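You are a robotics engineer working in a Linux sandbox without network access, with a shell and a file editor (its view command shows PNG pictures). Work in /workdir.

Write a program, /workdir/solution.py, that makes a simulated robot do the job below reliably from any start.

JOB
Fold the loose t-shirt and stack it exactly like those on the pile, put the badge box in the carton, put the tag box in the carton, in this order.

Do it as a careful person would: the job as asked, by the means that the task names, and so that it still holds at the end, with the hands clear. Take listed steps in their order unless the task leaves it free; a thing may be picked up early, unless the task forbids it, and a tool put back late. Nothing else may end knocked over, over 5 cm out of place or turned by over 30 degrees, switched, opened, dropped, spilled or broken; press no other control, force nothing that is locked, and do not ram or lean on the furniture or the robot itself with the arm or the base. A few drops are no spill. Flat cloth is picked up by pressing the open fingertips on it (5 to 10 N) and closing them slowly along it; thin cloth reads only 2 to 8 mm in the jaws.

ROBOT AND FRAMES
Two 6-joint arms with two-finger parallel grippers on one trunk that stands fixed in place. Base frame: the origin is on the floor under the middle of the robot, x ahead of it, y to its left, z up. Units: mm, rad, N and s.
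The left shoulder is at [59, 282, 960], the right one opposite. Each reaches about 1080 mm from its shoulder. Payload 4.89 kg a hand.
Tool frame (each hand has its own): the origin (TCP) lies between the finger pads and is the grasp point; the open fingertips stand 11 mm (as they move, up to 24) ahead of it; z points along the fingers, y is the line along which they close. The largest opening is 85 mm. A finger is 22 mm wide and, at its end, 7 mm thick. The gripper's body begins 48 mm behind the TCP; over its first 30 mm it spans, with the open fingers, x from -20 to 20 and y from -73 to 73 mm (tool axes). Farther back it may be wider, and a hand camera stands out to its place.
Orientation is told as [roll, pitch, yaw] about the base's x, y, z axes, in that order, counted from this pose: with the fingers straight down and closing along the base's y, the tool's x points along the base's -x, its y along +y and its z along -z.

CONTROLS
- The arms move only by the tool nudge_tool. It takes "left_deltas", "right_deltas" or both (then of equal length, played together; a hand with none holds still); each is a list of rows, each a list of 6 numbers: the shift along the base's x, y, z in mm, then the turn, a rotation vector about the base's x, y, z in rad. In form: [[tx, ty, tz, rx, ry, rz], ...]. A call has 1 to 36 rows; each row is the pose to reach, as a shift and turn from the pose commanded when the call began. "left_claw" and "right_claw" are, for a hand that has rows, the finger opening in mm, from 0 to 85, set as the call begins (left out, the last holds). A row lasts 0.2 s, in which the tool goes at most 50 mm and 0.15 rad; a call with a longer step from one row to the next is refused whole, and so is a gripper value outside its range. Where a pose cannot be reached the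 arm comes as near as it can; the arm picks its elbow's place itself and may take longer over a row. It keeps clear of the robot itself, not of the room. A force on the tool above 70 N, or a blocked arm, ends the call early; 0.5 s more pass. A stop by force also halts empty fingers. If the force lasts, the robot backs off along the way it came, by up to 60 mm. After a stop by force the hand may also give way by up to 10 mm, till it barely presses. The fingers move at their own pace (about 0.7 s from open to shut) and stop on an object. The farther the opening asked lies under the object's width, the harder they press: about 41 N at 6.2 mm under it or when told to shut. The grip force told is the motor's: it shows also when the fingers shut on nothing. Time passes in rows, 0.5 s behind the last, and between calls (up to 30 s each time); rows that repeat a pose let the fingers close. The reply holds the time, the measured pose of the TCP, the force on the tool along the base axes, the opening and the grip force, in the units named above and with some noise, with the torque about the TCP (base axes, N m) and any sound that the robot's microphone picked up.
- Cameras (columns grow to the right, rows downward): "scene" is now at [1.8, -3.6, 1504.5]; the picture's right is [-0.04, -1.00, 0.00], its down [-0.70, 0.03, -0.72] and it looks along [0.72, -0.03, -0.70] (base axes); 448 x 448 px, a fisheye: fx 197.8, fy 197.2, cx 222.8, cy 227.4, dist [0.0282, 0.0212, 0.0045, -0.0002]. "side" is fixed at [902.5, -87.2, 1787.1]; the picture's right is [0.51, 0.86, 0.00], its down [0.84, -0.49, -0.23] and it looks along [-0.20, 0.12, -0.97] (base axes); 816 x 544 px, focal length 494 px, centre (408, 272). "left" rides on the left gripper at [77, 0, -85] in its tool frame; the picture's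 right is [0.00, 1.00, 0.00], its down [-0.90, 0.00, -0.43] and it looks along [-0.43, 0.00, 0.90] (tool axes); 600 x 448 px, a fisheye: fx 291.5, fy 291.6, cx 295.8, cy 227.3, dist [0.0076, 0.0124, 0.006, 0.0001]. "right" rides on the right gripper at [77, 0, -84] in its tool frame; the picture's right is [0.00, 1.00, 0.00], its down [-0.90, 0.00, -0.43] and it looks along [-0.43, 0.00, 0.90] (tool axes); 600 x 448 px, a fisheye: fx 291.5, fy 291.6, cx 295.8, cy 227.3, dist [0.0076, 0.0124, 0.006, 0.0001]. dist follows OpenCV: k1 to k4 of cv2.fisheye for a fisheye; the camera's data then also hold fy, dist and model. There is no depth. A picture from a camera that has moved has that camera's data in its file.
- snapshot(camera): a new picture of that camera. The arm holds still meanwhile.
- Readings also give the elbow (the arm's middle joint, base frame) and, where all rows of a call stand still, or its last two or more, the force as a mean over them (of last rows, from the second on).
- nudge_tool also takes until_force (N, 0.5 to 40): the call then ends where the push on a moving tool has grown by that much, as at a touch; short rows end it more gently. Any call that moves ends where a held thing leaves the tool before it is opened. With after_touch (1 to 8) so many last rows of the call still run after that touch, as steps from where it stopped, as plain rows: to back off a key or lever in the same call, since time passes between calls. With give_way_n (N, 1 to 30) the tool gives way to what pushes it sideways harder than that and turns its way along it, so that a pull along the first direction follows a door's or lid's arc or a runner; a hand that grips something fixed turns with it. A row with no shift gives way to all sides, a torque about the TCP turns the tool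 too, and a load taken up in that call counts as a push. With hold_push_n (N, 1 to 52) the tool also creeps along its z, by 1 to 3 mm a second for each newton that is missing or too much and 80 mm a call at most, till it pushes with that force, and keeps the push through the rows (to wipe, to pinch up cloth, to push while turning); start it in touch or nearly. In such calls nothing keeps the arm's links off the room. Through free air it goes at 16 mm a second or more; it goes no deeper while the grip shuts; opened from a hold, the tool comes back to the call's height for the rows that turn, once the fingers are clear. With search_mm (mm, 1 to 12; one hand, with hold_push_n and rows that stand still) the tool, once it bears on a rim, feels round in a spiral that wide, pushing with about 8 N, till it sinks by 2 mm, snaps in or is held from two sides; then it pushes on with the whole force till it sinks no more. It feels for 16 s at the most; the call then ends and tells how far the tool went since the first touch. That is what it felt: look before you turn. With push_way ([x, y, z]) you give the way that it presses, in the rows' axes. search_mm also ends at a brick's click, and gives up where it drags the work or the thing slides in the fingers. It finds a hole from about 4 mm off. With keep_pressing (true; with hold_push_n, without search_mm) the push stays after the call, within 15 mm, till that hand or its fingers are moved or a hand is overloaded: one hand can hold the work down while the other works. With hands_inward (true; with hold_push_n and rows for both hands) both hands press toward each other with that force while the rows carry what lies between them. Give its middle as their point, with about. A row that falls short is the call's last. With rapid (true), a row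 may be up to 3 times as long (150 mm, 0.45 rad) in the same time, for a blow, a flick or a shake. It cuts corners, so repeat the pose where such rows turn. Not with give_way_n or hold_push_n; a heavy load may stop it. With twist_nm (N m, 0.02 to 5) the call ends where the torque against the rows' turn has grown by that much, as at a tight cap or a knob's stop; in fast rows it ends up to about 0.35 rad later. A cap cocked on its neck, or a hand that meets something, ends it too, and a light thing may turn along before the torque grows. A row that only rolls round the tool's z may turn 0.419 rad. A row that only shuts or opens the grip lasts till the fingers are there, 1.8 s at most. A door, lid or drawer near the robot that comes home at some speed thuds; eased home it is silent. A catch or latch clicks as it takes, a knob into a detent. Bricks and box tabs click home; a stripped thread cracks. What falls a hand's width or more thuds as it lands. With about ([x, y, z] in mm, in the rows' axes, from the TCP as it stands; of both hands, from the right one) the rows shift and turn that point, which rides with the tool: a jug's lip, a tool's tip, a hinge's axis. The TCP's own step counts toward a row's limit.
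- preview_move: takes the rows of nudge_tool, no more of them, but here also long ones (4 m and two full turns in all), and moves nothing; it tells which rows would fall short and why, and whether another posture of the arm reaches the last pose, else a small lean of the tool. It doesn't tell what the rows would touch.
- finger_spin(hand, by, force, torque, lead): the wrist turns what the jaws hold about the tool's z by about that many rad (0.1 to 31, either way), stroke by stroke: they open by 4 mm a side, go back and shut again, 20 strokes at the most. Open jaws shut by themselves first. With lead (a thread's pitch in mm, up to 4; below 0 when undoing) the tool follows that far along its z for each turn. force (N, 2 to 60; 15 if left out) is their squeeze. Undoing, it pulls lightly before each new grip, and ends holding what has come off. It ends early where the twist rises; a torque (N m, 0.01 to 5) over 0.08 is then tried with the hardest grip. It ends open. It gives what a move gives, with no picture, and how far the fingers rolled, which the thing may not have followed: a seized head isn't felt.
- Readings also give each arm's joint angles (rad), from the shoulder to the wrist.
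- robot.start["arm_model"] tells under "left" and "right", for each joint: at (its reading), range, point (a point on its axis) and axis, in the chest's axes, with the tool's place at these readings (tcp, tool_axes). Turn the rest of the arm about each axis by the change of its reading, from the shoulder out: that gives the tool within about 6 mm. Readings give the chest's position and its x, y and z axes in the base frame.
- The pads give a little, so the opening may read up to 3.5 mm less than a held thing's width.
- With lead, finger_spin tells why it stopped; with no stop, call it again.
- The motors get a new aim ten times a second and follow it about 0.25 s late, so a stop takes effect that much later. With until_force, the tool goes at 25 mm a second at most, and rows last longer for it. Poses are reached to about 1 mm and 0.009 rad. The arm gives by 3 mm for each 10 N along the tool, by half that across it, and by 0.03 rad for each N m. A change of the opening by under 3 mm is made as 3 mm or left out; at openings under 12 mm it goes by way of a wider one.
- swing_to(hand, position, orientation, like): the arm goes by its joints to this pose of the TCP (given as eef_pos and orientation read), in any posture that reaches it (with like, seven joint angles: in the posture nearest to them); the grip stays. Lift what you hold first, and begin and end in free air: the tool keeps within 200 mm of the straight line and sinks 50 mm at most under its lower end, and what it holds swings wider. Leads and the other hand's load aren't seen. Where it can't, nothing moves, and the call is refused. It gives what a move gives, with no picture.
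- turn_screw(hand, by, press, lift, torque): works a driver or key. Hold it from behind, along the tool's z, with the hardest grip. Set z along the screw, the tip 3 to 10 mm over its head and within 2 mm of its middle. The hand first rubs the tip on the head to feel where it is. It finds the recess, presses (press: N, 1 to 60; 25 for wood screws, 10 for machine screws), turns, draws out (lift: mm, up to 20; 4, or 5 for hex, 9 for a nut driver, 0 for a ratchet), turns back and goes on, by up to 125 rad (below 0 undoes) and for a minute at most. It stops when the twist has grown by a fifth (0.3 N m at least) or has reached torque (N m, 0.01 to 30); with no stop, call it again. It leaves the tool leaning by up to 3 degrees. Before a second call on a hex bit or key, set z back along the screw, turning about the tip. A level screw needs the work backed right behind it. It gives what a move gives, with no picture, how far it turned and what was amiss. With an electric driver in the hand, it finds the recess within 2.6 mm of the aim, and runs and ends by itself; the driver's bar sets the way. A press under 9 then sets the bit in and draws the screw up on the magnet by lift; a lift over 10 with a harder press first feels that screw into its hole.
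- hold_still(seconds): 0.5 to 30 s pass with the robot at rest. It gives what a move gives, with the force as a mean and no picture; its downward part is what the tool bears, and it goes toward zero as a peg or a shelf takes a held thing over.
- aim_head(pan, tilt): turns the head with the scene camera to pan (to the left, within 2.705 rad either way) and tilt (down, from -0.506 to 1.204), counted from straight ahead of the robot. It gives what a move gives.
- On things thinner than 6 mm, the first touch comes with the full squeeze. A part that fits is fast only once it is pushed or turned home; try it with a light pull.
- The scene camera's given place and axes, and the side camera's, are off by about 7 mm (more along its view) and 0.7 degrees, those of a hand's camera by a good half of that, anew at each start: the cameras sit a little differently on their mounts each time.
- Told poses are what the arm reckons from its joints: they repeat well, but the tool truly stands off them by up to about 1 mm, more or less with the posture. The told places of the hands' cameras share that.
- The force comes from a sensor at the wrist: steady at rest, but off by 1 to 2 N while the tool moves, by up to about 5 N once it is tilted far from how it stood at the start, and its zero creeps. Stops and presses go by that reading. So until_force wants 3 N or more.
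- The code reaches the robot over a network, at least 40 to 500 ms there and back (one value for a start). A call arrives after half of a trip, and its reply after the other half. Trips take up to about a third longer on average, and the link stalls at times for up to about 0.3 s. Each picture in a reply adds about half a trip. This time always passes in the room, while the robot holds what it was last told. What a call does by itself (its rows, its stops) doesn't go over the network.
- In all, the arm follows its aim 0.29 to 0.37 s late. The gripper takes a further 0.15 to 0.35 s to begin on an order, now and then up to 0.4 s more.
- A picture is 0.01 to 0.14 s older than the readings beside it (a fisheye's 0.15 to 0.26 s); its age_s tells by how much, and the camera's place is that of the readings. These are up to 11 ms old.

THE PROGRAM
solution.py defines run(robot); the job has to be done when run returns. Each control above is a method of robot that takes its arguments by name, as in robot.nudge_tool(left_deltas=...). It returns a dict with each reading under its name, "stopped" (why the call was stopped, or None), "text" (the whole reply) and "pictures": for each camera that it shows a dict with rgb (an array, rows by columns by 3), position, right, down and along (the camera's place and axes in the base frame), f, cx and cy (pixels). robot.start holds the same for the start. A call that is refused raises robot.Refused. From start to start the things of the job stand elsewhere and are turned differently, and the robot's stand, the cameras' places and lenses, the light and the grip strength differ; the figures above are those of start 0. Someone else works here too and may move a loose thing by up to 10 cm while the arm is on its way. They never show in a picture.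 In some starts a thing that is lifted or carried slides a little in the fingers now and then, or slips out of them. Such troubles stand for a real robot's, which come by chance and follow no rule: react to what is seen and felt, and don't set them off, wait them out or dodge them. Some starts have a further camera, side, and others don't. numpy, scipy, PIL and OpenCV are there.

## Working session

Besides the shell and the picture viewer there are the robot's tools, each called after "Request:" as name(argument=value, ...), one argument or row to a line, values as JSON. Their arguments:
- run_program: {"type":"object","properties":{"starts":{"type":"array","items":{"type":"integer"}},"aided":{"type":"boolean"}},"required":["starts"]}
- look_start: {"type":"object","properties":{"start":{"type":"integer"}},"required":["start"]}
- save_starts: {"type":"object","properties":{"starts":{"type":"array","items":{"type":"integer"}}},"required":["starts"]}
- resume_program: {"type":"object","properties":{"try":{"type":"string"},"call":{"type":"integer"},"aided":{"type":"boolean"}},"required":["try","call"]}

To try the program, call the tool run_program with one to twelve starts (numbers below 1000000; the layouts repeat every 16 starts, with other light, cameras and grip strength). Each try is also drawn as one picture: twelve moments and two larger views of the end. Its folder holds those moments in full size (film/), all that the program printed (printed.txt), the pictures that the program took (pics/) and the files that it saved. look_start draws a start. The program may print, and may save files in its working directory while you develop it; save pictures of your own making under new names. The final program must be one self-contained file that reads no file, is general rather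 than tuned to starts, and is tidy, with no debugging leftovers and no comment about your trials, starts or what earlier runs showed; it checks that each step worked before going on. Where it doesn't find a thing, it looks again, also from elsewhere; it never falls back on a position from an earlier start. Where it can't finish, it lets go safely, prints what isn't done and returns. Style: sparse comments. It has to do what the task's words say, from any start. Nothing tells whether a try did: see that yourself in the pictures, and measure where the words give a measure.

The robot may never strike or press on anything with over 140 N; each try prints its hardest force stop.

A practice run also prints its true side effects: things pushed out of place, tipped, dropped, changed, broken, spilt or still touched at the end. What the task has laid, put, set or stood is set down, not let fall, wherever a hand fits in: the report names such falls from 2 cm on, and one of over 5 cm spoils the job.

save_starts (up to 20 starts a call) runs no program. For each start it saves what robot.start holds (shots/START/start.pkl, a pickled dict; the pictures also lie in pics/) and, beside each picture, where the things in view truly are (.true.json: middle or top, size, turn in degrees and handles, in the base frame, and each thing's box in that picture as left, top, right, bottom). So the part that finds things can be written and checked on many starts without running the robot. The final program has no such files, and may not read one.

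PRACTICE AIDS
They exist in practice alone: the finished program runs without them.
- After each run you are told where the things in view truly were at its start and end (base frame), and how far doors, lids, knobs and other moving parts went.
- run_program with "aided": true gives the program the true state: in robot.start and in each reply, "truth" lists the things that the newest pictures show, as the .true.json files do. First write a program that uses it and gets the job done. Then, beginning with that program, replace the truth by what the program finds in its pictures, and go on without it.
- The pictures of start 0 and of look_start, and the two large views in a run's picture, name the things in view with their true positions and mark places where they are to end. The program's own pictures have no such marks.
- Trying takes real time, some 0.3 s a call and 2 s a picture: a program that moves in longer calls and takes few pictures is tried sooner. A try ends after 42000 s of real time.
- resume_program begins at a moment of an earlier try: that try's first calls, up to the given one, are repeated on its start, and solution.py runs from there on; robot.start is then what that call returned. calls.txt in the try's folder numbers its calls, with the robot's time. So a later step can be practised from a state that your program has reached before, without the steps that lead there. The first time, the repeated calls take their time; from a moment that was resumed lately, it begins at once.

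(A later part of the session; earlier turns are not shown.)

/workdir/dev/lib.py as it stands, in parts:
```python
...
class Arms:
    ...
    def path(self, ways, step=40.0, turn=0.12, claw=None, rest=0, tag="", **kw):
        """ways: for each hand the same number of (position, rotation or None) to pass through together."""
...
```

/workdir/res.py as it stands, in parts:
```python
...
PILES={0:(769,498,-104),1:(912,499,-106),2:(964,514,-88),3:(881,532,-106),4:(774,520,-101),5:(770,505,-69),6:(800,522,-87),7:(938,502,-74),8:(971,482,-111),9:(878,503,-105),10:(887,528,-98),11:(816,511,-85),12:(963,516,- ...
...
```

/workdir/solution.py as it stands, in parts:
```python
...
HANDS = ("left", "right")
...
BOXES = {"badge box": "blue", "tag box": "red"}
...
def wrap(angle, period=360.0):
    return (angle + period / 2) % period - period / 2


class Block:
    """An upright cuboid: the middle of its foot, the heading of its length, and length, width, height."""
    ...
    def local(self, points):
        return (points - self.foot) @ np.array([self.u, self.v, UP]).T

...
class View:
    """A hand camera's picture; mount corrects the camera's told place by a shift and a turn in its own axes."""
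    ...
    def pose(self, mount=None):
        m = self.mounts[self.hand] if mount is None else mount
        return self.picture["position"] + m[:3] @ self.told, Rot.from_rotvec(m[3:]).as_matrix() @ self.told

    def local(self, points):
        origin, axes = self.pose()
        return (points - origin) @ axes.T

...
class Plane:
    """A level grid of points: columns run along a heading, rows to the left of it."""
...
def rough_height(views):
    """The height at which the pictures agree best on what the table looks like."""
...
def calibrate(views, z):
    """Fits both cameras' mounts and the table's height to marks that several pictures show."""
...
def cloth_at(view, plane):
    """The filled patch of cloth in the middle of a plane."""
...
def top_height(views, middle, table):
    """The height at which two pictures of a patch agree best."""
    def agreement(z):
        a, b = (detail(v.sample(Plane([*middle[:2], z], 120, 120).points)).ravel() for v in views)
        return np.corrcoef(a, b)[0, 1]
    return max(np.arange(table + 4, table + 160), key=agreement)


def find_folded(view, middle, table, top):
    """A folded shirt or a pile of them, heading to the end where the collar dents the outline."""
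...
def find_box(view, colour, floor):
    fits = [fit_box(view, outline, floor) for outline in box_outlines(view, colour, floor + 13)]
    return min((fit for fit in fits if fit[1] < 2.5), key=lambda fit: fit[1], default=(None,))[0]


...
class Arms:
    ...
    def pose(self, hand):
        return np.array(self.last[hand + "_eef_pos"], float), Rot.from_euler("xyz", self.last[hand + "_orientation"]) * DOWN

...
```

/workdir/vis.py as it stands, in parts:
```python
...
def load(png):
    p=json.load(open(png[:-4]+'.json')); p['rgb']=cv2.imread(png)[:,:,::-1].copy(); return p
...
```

```bash
cd /workdir && sed -n 346,660p solution.py
```

```text
    """The brightness of what is brown; other places are left out."""
    r, g, b = cv2.split(rgb.astype(np.float32))
    brown = (r > 1.1 * b + 4) & (r + b - 2 * g < 32) & (g - 0.4 * r - 0.6 * b < 36)
    return np.where(brown, np.log((r + g + b) / 3 + 8), np.float32("nan"))


def rim(on, inside, outside):
    return np.nan_to_num(np.clip(on - inside, -0.2, 0.2)) + np.nan_to_num(np.clip(on - outside, -0.1, 0.1))


def rim_contrast(view, carton, grown=0.0, shown_only=False):
    """For each side of the carton, how much brighter its rim is than the wall inside and the ground outside."""
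    t, half = np.linspace(-0.9, 0.9, 40)[:, None], carton.size[:2] / 2
    sides = [(carton.u, half[0], carton.v * half[1]), (carton.v, half[1], carton.u * half[0])]
    lines = [[carton.at(up=carton.size[2]) + sign * (far + grown + k) * out + t * span for k in (-1.5, -6.5, 4)]
             for out, far, span in sides for sign in (1, -1)]
    on, inner, outer = cardboard(view.sample(np.reshape(lines, (12, 40, 3)))).reshape(4, 3, 40).swapaxes(0, 1)
    shown = np.isfinite(on + inner) | (not shown_only)
    return (rim(on, inner, outer) * shown).sum(1) / np.maximum(shown.sum(1), 12)


def carton_stays(view, carton):
    """Whether an end and a side of the rim, as far as they are not hidden, still show in their place."""
    contrast = np.max([rim_contrast(view, carton, grown, True) for grown in range(-5, 6)], 0)
    return min(contrast[:2].max(), contrast[2:].max()) > 0.12


def find_carton(view, table):
    """Searches for the carton by the bright rectangle of its rim."""
    whole = Plane.whole(table + CARTON_SIZE[2], 2)
    grey = cardboard(cv2.GaussianBlur(view.sample(whole.points), (0, 0), 0.6))
    size, guesses = int(np.hypot(*grey.shape)), []
    halves = np.rint((np.array(CARTON_SIZE[:2]) - 3) / 4).astype(int)
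    for angle in range(0, 180, 3):
        turn = cv2.getRotationMatrix2D((grey.shape[1] / 2, grey.shape[0] / 2), angle, 1)
        turn[:, 2] += (size - grey.shape[1]) / 2, (size - grey.shape[0]) / 2
        g, score = cv2.warpAffine(grey, turn, (size, size), borderValue=np.nan), 0
        for (axis, half, window), sign in product(((1, halves[0], (1, 55)), (0, halves[1], (73, 1))), (1, -1)):
            side = cv2.blur(rim(g, np.roll(g, 3 * sign, axis), np.roll(g, -3 * sign, axis)), window)
            score = score + np.roll(np.minimum(side, 0.15), -sign * half, axis)
        row, col = np.unravel_index(score.argmax(), score.shape)
        guesses.append((score[row, col], *whole.place(cv2.invertAffineTransform(turn) @ [col, row, 1])[:2], angle))

    def block(p):
        return Block([p[0], p[1], table], wrap(p[2], 180), CARTON_SIZE)

    fits = [minimize(lambda p: -rim_contrast(view, block(p)).sum(), start, method="Nelder-Mead",
                     options={"initial_simplex": np.vstack([start, start + 2 * np.eye(3)]), "xatol": 0.2})
            for start in np.array(sorted(guesses)[-4:])[:, 1:]]
    carton = block(min(fits, key=lambda fit: fit.fun).x)
    contrast = np.sort(rim_contrast(view, carton))
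    return carton if contrast.sum() > 0.45 and contrast[1] > 0.06 else None


class Arms:
    """Moves the hands to poses in the base frame; a pose is a position and a rotation."""

    def __init__(self, robot):
        self.robot, self.last = robot, robot.start
        self.model = robot.start["arm_model"]
        self.chest = np.array(robot.start["chest position"], float)
        self.aim = {hand: self.pose(hand) for hand in HANDS}

    def pose(self, hand):
        return np.array(self.last[hand + "_eef_pos"], float), Rot.from_euler("xyz", self.last[hand + "_orientation"]) * DOWN

    def opening(self, hand):
        return self.last[hand + "_opening"]

    def squeezes(self, hand):
        return self.last[hand + "_gripper_force"] > 3

    def reaches(self, hand, position, turn, margin=12.0):
        joints, axis = np.array(self.model[hand]["point"]), np.array(self.model[hand]["axis"][1])
        span = sum(np.linalg.norm(np.cross(link, axis)) for link in (joints[3] - joints[1], joints[4] - joints[3]))
        fingers = turn.apply(UP)
        wrist = position - HAND_LENGTH * fingers - self.chest - joints[0]
        aside = np.arcsin(min(1.0, abs((joints[5] - joints[0]) @ axis) / np.hypot(*wrist[:2])))
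        normal = heading(np.degrees(np.arctan2(wrist[1], wrist[0]) + (aside if hand == "left" else -aside)) + 90)
        link = np.cross(fingers, normal)
        wrist = wrist - WRIST_LINK * link / np.linalg.norm(link)
        return span - np.linalg.norm(np.cross(wrist, normal)) > margin

    def least_tilt(self, hand, position, yaw, towards, least=0):
        for tilt in range(least, 62, 2):
            if self.reaches(hand, position, rot(yaw, tilt, towards)):
                return tilt
        raise Trouble(f"{np.round(position)} is out of the {hand} hand's reach")

    def play(self, rows, claws=None, pressing=False, **options):
        """One call; tells whether it ran to its end."""
        for hand, poses in rows.items():
            p0, r0 = self.aim[hand]
            options[hand + "_deltas"] = [[*(p - p0).tolist(), *(r * r0.inv()).as_rotvec().tolist()] for p, r in poses]
            if hand in (claws or {}):
                options[hand + "_claw"] = float(claws[hand])
        self.last = self.robot.nudge_tool(**options)
        arrived = not self.last["stopped"]
        for hand, poses in rows.items():
            miss = np.linalg.norm(self.pose(hand)[0] - poses[-1][0])
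            lost_aim = self.last["stopped"] or "hold_push_n" in options or (miss > 2 and not pressing)
            self.aim[hand] = self.pose(hand) if lost_aim else poses[-1]
            arrived = arrived and miss < 18
        return arrived

    def follow(self, ways, step=45.0, rest=0, **options):
        """Leads hands together through their poses; a rotation of None keeps the one before."""
        rows = {hand: [self.aim[hand]] for hand in ways}
        for goals in zip(*ways.values()):
            legs = []
            for row, (p, r) in zip(rows.values(), goals):
                p0, r0 = row[-1]
                legs.append((row, p0, r0, p - p0, np.zeros(3) if r is None else (r * r0.inv()).as_rotvec()))
            count = max(max(np.linalg.norm(leg[3]) / step, np.linalg.norm(leg[4]) / 0.14, 0.5) for leg in legs)
            for row, p0, r0, shift, turn in legs:
                row += [(p0 + t * shift, Rot.from_rotvec(t * turn) * r0) for t in np.linspace(0, 1, int(np.ceil(count)) + 1)[1:]]
        rows = {hand: row[1:] + row[-1:] * rest for hand, row in rows.items()}
        total = len(next(iter(rows.values())))
        return all(self.play({hand: row[i:i + 36] for hand, row in rows.items()}, **options) for i in range(0, total, 36))

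    def move(self, ways, **options):
        if not self.follow(ways, **options):
            raise Trouble(f"a move ended early ({self.last['stopped'] or 'out of reach'})")

    def shifted(self, hand, shift):
        return self.aim[hand][0] + shift, None

    def touch_down(self, hand, depth, force=4.0):
        """Lowers a hand till it meets something, by depth at the most."""
        self.follow({hand: [self.shifted(hand, -depth * UP)]}, step=5, until_force=force)
        return bool(self.last["stopped"])

    def set_claws(self, claws, rows=1, **options):
        self.play({hand: [self.aim[hand]] * rows for hand in claws}, claws, pressing=True, **options)

    def rise(self, z, hands=HANDS):
        for hand in hands:
            if self.aim[hand][0][2] < z - 5:
                self.follow({hand: [self.shifted(hand, (z - self.aim[hand][0][2]) * UP)]})


class Bench:
    """The hands, their cameras and what is known of the table."""

    LOOKOUTS = ({"left": ([700, 230, 1130], rot(0, 15)), "right": ([700, -60, 1130], rot(0, 15))},
                {"left": ([830, 500, 1060], rot(0, 5)), "right": ([830, -270, 1050], rot(0, 5))},
                {"left": ([800, 300, 1060], rot(-90)), "right": ([800, -100, 1060], rot(90))})
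    PARKS = {"left": ([620, 480, 1050], rot()), "right": ([620, -380, 1050], rot())}

    def __init__(self, robot):
        self.robot, self.arms = robot, Arms(robot)
        self.mounts = {hand: np.zeros(6) for hand in HANDS}
        self.table, self.things, self.views, self.scene = None, {}, [], None

    def look(self, hand):
        return View(hand, self.robot.snapshot(camera=hand)["pictures"][hand], self.mounts)

    def overview(self):
        return np.asarray(self.robot.snapshot(camera="scene")["pictures"]["scene"]["rgb"], np.uint8)

    def look_down(self, hand, point, height, yaw):
        """Looks at a point from about straight above."""
        position = np.array([*point[:2], self.table + height]) + 35 * heading(yaw)
        turn = rot(yaw, self.arms.least_tilt(hand, position, yaw, 0), 0)
        self.arms.move({hand: [(position, turn)]}, rest=2)
        return self.look(hand)

    def clear(self):
        self.arms.rise(900 if self.table is None else self.table + 170)

    def park(self, *hands):
        self.arms.rise(self.table + 170, hands)
        self.arms.move({hand: [self.PARKS[hand]] for hand in hands}, claws=dict.fromkeys(hands, 85))

    def survey(self):
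        self.clear()
        for poses in self.LOOKOUTS:
            self.arms.move({hand: [pose] for hand, pose in poses.items()}, claws=dict.fromkeys(HANDS, 85), rest=2)
            yield from (self.look(hand) for hand in HANDS)

    def search(self, name, finder, views=()):
        """Tries the given views, then looks over the whole table."""
        for view in chain(views, self.survey()):
            found = finder(view)
            if found is not None:
                return found
        raise Trouble(f"the {name} was not found")

    def watchful(self, step, *arguments):
        """Runs a step, and begins it anew with fresh pictures if cloth was moved before the fingers came down."""
        for _ in range(2):
            self.scene = self.overview()
            try:
                return step(self, *arguments)
            except Moved:
                self.views = list(self.survey())
        self.scene = None
        return step(self, *arguments)


def pinch(bench, grips, opening, thickness=1.5, aside=0.0):
    """Presses open fingertips on the cloth and shuts them along it, anew and aside if they hold too little.

    Gives the height of each touch."""
    arms = bench.arms
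    for attempt, (least, shift) in enumerate(((thickness, 0), (thickness, aside), (1.5, aside), (1.5, 0))):
        arms.move({hand: [(p + shift + up * UP, r) for up in (85, 38)] for hand, (p, r) in grips.items()},
                  claws=dict.fromkeys(grips, opening))
        if attempt == 0 and bench.scene is not None and cloth_moved(bench.scene, bench.overview()):
            raise Moved
        touched = [arms.touch_down(hand, 40) for hand in grips]
        heights = {hand: arms.pose(hand)[0][2] for hand in grips}
        if all(touched):
            arms.set_claws(dict.fromkeys(grips, 0), rows=2, hold_push_n=PINCH_FORCE)
            if all(least < arms.opening(hand) < 15 for hand in grips):
                return heights
            arms.set_claws(dict.fromkeys(grips, opening), hold_push_n=PINCH_FORCE)
    raise Trouble("the fingers did not get hold of the cloth")


def check_hold(arms, *hands):
    if any(arms.opening(hand) < 1.5 for hand in hands):
        raise Trouble("the shirt slipped from the fingers")


def measure_shirt(bench):
    """What find_shirt gives, as the mean of the first two pictures that agree."""
    earlier = []
    for view in chain(bench.views[:2], bench.survey()):
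        found = find_shirt(view, bench.table)
        if found is None:
            continue
        body, span, shoulder = found
        figures = np.array([*body.foot, body.angle, *body.size, span, shoulder])
        for other in earlier:
            if np.abs(figures - other).max() < 9:
                mean = (figures + other) / 2
                return Block(mean[:3], mean[3], mean[4:7]), mean[7], mean[8]
        earlier.append(figures)
    raise Trouble("the loose t-shirt was not found")


def fold_sides(bench):
    """Lifts the shirt by one fold line and lays it down in a Z, so that both sides end up beneath its front."""
    arms = bench.arms
    body, span, shoulder = measure_shirt(bench)
    along = np.array([shoulder - 25, 25 - body.size[0] / 2])
    line, crease = np.array([LEFT_FOLD, RIGHT_FOLD]) * body.size[1]
    hang, turn, flap = line[0] + span + np.array([20, 5]), line + crease + 25, body.size[1] / 2 - crease
    low = arms.least_tilt("left", body.at(along[0], line[0], 85), body.angle, body.angle, 24)

    def ways(*stations, back=4):
        """Stations give, for both hands or each, the offset from the shirt's middle and the height, then the left's lean."""
        return {hand: [(body.at(along[k] - back, np.resize(across, 2)[k], np.resize(up, 2)[k]),
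                        rot(body.angle, (low + lean, 8)[k], body.angle)) for across, up, lean in stations]
                for k, hand in enumerate(HANDS)}

    heights = pinch(bench, {hand: way[0] for hand, way in ways((line, 0, 0), back=0).items()}, 40)
    bench.table = body.foot[2] = heights["right"] - FINGERTIP - 2
    arms.move(ways((line, 100, 4), (line, hang, 18), (1.1 * flap - crease, turn + flap, 18),
                   (10 - crease, turn + 5, 18), (-crease, turn, 18)), step=28)
    check_hold(arms, *HANDS)
    arms.move(ways(((line - crease) / 2 + 6, turn / 2 + 21, 10), (line, 36, 2)), step=20)
    arms.move(ways((line, 36, 2), (line, 36, 2), (line + 23, 48, 2), (line + 33, 100, 2)),
              step=15, claws=dict.fromkeys(HANDS, 20))
    arms.move({"left": [(body.at(-30, 12, 255), rot(body.angle - 90))], "right": [Bench.PARKS["right"]]},
              claws=dict.fromkeys(HANDS, 85))
    return body


def measure_strip(bench, body):
    """The shirt with its sides folded under, seen from above; checks that it has a strip's shape."""
    middle = body.at(0, 12)
    for shift in (-30, 20, -80):
        bench.arms.move({"left": [(middle + shift * body.u + 255 * UP, rot(body.angle - 90))]}, rest=2)
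        view = bench.look("left")
        spotted = spot_cloth(view, bench.table + 6)
        found = None if spotted is None else square_up(view, spotted, body.angle, 300, (0.1, 0.8))
        if found and 0.4 < found[0].size[1] / body.size[1] < 0.62 and abs(found[0].size[0] - body.size[0]) < 60:
            return Block([*found[0].foot[:2], bench.table], found[0].angle, found[0].size)
    raise Trouble("the sides did not fold under")


def measure_pile(bench, middle):
    """Looks twice from above, for the height and the outline, and again if the pile was not in the middle."""
    for _ in range(3):
        views = [bench.look_down("left", middle + [back, 0, 0], 290, -90) for back in (-130, 0)]
        pile = find_folded(views[1], middle, bench.table, top_height(views, middle, bench.table))
        if pile is None or np.linalg.norm((pile.foot - middle)[:2]) < 35:
            return pile
        middle = pile.foot
    return None


def locate_pile(bench, strip):
    for views in (bench.views, ()):
        pile = measure_pile(bench, bench.search("pile", lambda view: spot_cloth(view, bench.table + 25, strip), views))
        if pile is not None and abs(pile.angle) < 60:
            return pile
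        bench.park("left")
    raise Trouble("the pile's outline is unclear or turned out of reach")


def stack(bench, body):
    """Pinches up the middle of the strip, so that it hangs in half, and lays it on the pile with the collar on top."""
    arms = bench.arms
    bench.park("right")
    strip = measure_strip(bench, body)
    pile = locate_pile(bench, strip)
    grip = strip.at(-HALF_FOLD_BIAS), rot(strip.angle - 90)
    hang, top, yaw = strip.size[0] / 2 + HALF_FOLD_BIAS + 14, pile.size[2] + 10, pile.angle - 90
    starts = [pile.at(pile.size[0] / 2 + beyond, 7, top + hang) for beyond in np.linspace(BEYOND, 12, 8)]
    first = next((p for p in starts if arms.reaches("left", p, rot(yaw, 44, pile.angle))), starts[-1])
    last = pile.at(RIDGE - pile.size[0] / 2, -4, top + END_UP)
    tilt = arms.least_tilt("left", first, yaw, pile.angle)
```

```bash
cd /workdir && cat > dev/box_story.py <<'EOF'
import sys,glob,os; sys.path.insert(0,'/workdir')
import vis
from res import PILES
PILES[15]=(827,526,-71)
exec(open('solution.py').read())
for d in sorted(glob.glob(f'runs/{sys.argv[1]}_start*')):
    k=int(d.split('start')[1]); px,py,yaw=PILES[k%16]
    m={h:np.zeros(6) for h in HANDS}
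    V=[View(h,vis.load(sorted(glob.glob(f'{d}/pics/*_{h}.png'))[i]),m) for i in (1,2,3) for h in HANDS]
    z=calibrate(V,calibrate(V,rough_height(V[:4])))
    # overhang of the new shirt's outline over the true outline of the pile's top shirt
    L=[View('left',vis.load(f),m) for f in sorted(glob.glob(d+'/pics/*_left.png'))[4:]]
    over=[v for v in L if np.hypot(v.pose()[0][0]-px,v.pose()[0][1]-py)<200 and v.pose()[0][2]>1080 and abs(v.told[0][0])>0.7]
    mid=np.array([px,py,745.])
    ta=top_height(over[:2],mid,745.); a=find_folded(over[1],mid,745.,ta)
    pl=Plane([px,py,800.],400,400); mask=cloth_at(over[-1],pl)
    q=Block([px,py,745],yaw+90,[229,189,0]).local(pl.points[mask>0])
    q2=a.local(pl.points[mask>0])
    print('==',k,'past true box: collar %.0f fold %.0f left %.0f right %.0f'%(q[:,0].max()-114.5,-q[:,0].min()-114.5,q[:,1].max()-94.5,-q[:,1].min()-94.5),
          '| past seen pile: collar %.0f fold %.0f left %.0f right %.0f'%(q2[:,0].max()-a.size[0]/2,-q2[:,0].min()-a.size[0]/2,q2[:,1].max()-a.size[1]/2,-q2[:,1].min()-a.size[1]/2))
    for name,col in BOXES.items():
        line=[];last=None
        for f in sorted(glob.glob(d+'/pics/*_left.png')+glob.glob(d+'/pics/*_right.png')):
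            n=int(os.path.basename(f)[:3]); h=f.split('_')[-1][:-4]
            if 12<n<76: continue
            v=View(h,vis.load(f),m)
            b=find_box(v,col,z)
            if b is None: continue
            if last is None or np.linalg.norm(b.foot-last)>12:
                line.append(f'{n}{h[0]}:({b.foot[0]:.0f},{b.foot[1]:.0f},{wrap(b.angle,180):.0f}°,h{b.size[2]:.0f})'); last=b.foot
        print('  ',name,' '.join(line))
EOF
python dev/box_story.py 032
```

```text
== 1036 past true box: collar 1 fold 5 left 4 right -7 | past seen pile: collar 8 fold 5 left 5 right -3
   badge box 0l:(837,-162,82°,h26) 102r:(924,-320,-5°,h26)
   tag box 0r:(692,348,-65°,h26) 128l:(720,51,89°,h26) 148r:(853,-313,-6°,h38)
== 1037 past true box: collar 8 fold 2 left -7 right 8 | past seen pile: collar 13 fold 4 left -4 right 10
   badge box 0l:(820,-151,-63°,h26) 101r:(903,-333,-14°,h26)
   tag box 0l:(744,315,82°,h26) 127l:(718,47,89°,h26) 147r:(847,-320,77°,h26)
== 1038 past true box: collar 9 fold 2 left 1 right -3 | past seen pile: collar 17 fold 3 left 1 right 4
   badge box 0l:(732,-139,67°,h26) 104r:(996,-269,-17°,h26)
   tag box 0l:(759,344,82°,h26) 120l:(768,399,82°,h26) 140l:(719,49,89°,h26) 159r:(928,-246,-17°,h26)
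== 1039 past true box: collar 10 fold -0 left -7 right 12 | past seen pile: collar 16 fold 2 left -4 right 15
   badge box 0r:(849,-163,88°,h26) 101r:(900,-334,14°,h26)
   tag box 0l:(683,312,-72°,h26) 128l:(722,47,89°,h26) 147r:(833,-353,-76°,h26)
== 1040 past true box: collar 10 fold -2 left -3 right -11 | past seen pile: collar 15 fold 1 left -1 right -8
   badge box 0l:(781,-134,76°,h26) 91r:(863,-143,78°,h26) 99r:(876,-141,77°,h26) 114r:(990,-250,15°,h26)
   tag box 0l:(715,332,-65°,h26) 140l:(719,48,89°,h26) 159r:(915,-270,-76°,h52)
== 1041 past true box: collar 5 fold 1 left 1 right -13 | past seen pile: collar 12 fold 4 left 2 right -9
   badge box 0l:(714,-106,80°,h26) 104r:(985,-321,-7°,h26)
   tag box 0l:(694,302,69°,h26) 124l:(743,330,73°,h26) 138l:(741,303,75°,h26) 154l:(721,50,89°,h26) 173r:(911,-311,-6°,h38)
== 1042 past true box: collar -2 fold -0 left 1 right -0 | past seen pile: collar 3 fold 1 left 3 right 3
   badge box 0r:(678,-129,-77°,h26) 104r:(989,-295,-28°,h26)
   tag box 0l:(777,382,-78°,h26) 130l:(720,52,89°,h26) 137r:(672,7,87°,h26) 159r:(937,-264,62°,h26)
== 1043 past true box: collar 1 fold 0 left -0 right -4 | past seen pile: collar 9 fold 0 left 4 right -2
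   badge box 0l:(737,-189,78°,h26) 100r:(912,-350,-28°,h26)
   tag box 0l:(666,330,-75°,h26) 126l:(721,47,-90°,h26) 137r:(647,31,87°,h26) 155r:(850,-315,-28°,h26)
== 1044 past true box: collar 4 fold 4 left 2 right -4 | past seen pile: collar 13 fold 4 left 1 right 3
   badge box 0l:(722,-138,77°,h26) 104r:(917,-316,31°,h26)
   tag box 0l:(821,318,83°,h26) 130l:(719,52,-90°,h26) 149r:(862,-348,-61°,h26)
== 1045 past true box: collar 9 fold -3 left 1 right -1 | past seen pile: collar 17 fold -1 left 3 right 2
   badge box 0l:(806,-151,-86°,h26) 104r:(987,-326,-18°,h26)
   tag box 0l:(721,304,-61°,h26) 130l:(719,48,1°,h26) 149r:(920,-303,-19°,h26)
== 1046 past true box: collar 10 fold -2 left 2 right -5 | past seen pile: collar 15 fold -0 left 2 right 1
   badge box 0l:(803,-198,-68°,h26) 104r:(993,-267,37°,h26)
   tag box 0l:(846,350,72°,h26) 120l:(825,263,72°,h26) 140l:(721,53,89°,h26) 159r:(934,-309,-54°,h26)
== 1047 past true box: collar 5 fold -2 left -1 right -3 | past seen pile: collar 12 fold -2 left 3 right -2
   badge box 0l:(763,-169,-84°,h26) 103r:(890,-325,4°,h26)
   tag box 0l:(776,320,88°,h26) 130l:(719,49,-90°,h26) 143r:(865,-326,88°,h26) 150r:(817,-327,3°,h26)
```

```bash
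cd /workdir && python - <<'EOF'
import cv2,glob,os,numpy as np,json
def row(k,lo,hi):
    fs=[f for f in sorted(glob.glob(f'runs/032_start{k}/pics/*_left.png')+glob.glob(f'runs/032_start{k}/pics/*_right.png')) if lo<=int(os.path.basename(f)[:3])<=hi]
    ims=[]
    for f in fs:
        im=cv2.resize(cv2.imread(f),(400,299)); j=json.load(open(f[:-4]+'.json'))
        cv2.putText(im,f'{k} {os.path.basename(f)[:-4]} z{j["position"][2]:.0f}',(5,20),0,0.6,(255,255,255),2); ims.append(im)
    return ims
ims=row(1041,118,156)
while len(ims)%4: ims.append(np.zeros_like(ims[0]))
ims+=row(1040,86,108)
while len(ims)%4: ims.append(np.zeros_like(ims[0]))
cv2.imwrite('/tmp/b.png',np.vstack([np.hstack(ims[i:i+4]) for i in range(0,len(ims),4)]))
EOF
```

```text
(no output)
```

View /tmp/b.png

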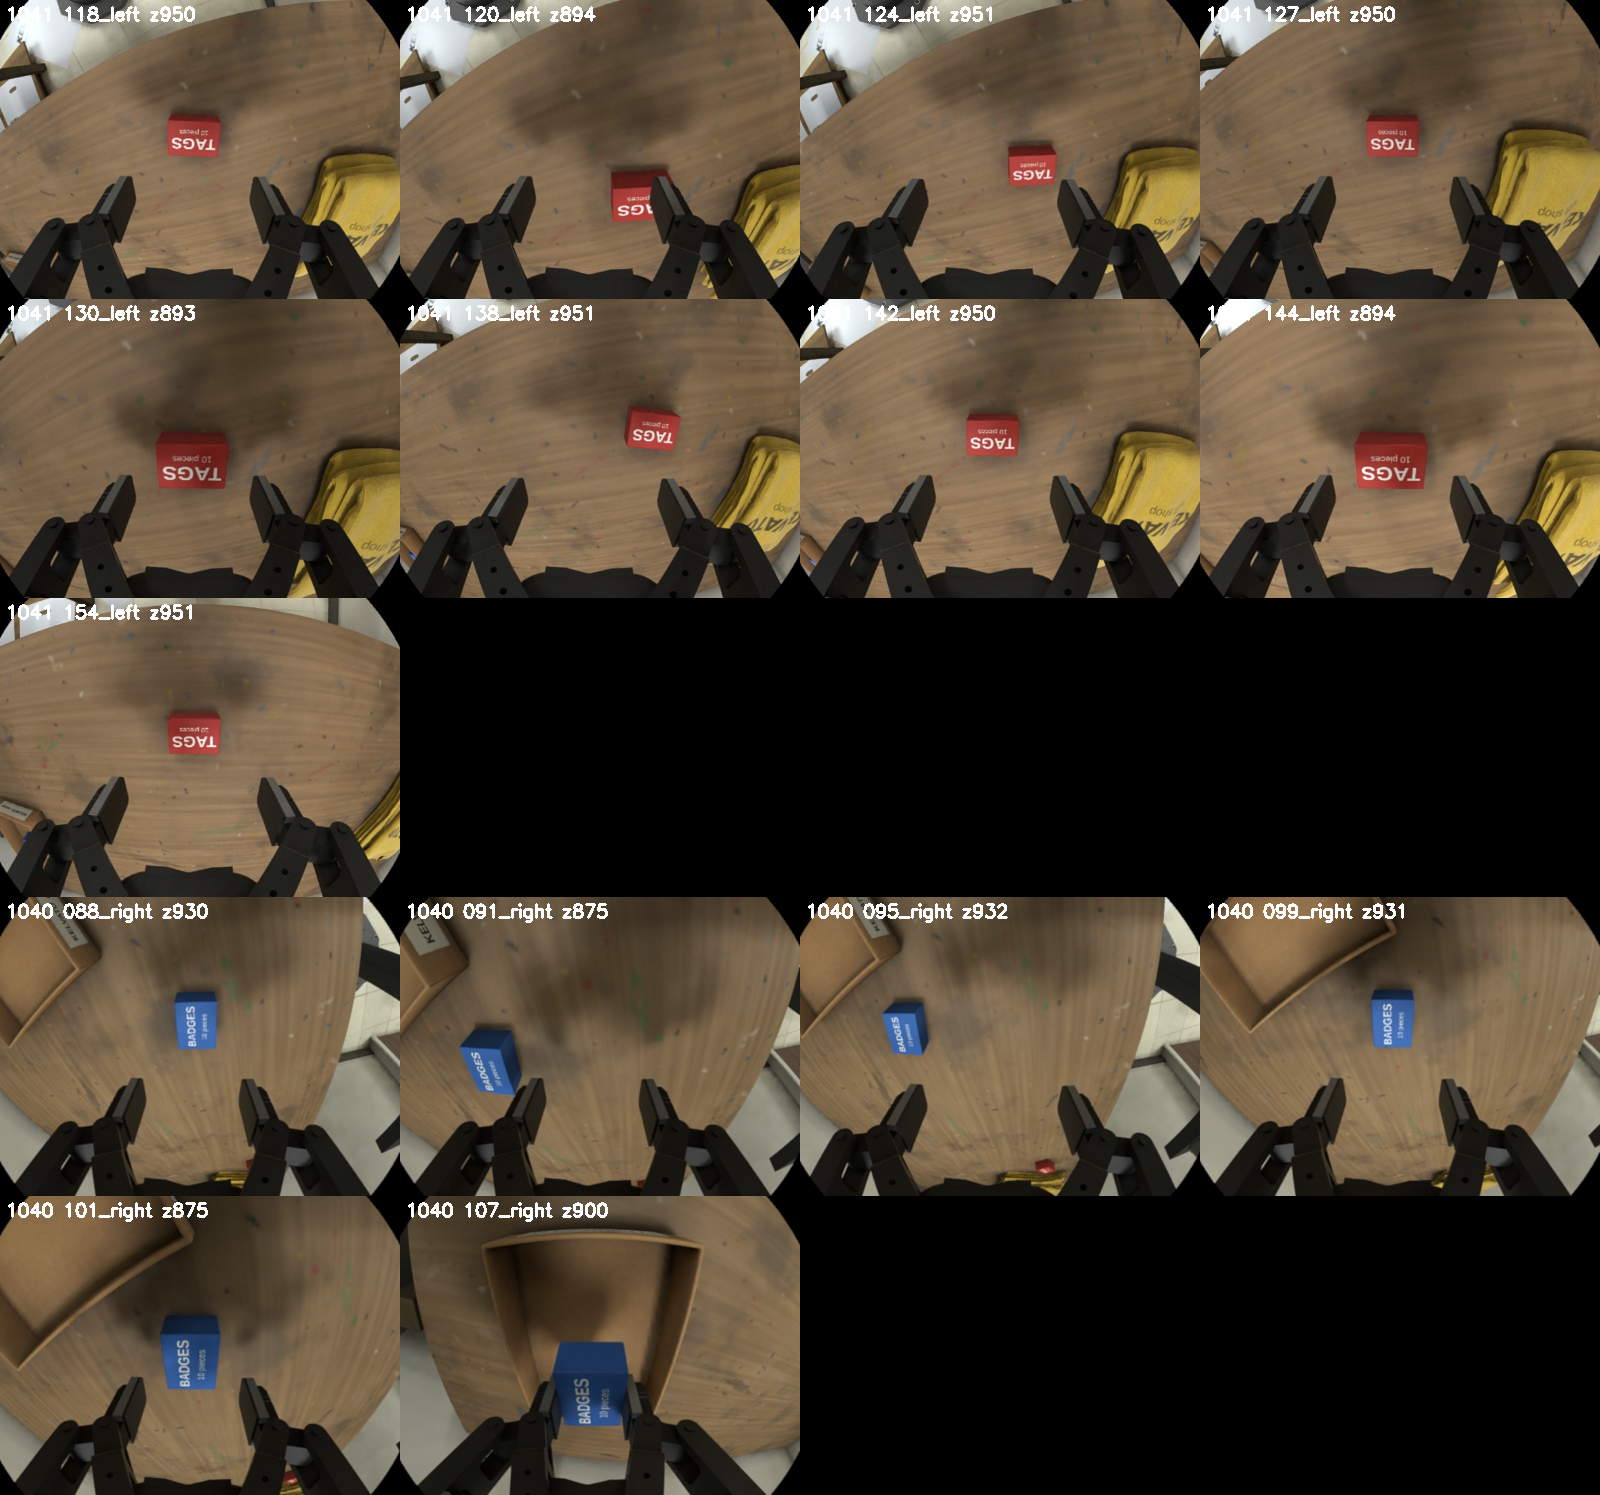

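View /workdir/runs/032_start1039/film.png

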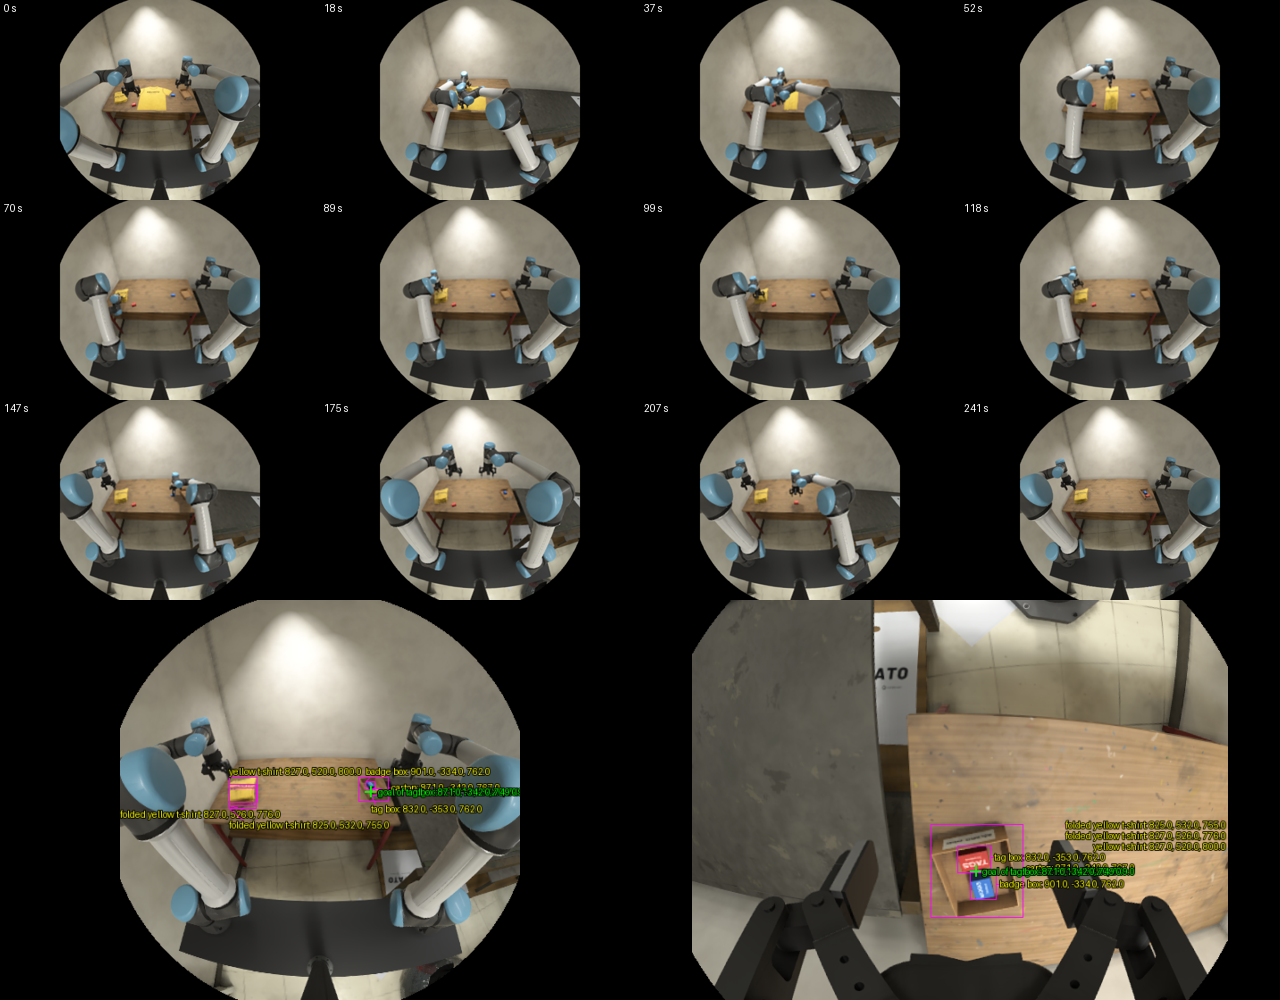

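```bash
cd /workdir && cmp solution.py runs/032_start1047/solution.py && echo "same as the tried file" && python -c "import solution; print(solution.run)" && grep -nE "open\(|imread|imwrite|pickle|truth|np\.(load|save)" solution.py; grep -n "#" solution.py
```

```text
same as the tried file
<function run at 0x7f8c821b8220>
20:# Fold lines from the shirt's middle, at the shoulder and at the hem, as parts of its width.
134:    # Both are counted from the wood's values; overexposed cloth loses its tint but keeps its hue.
```

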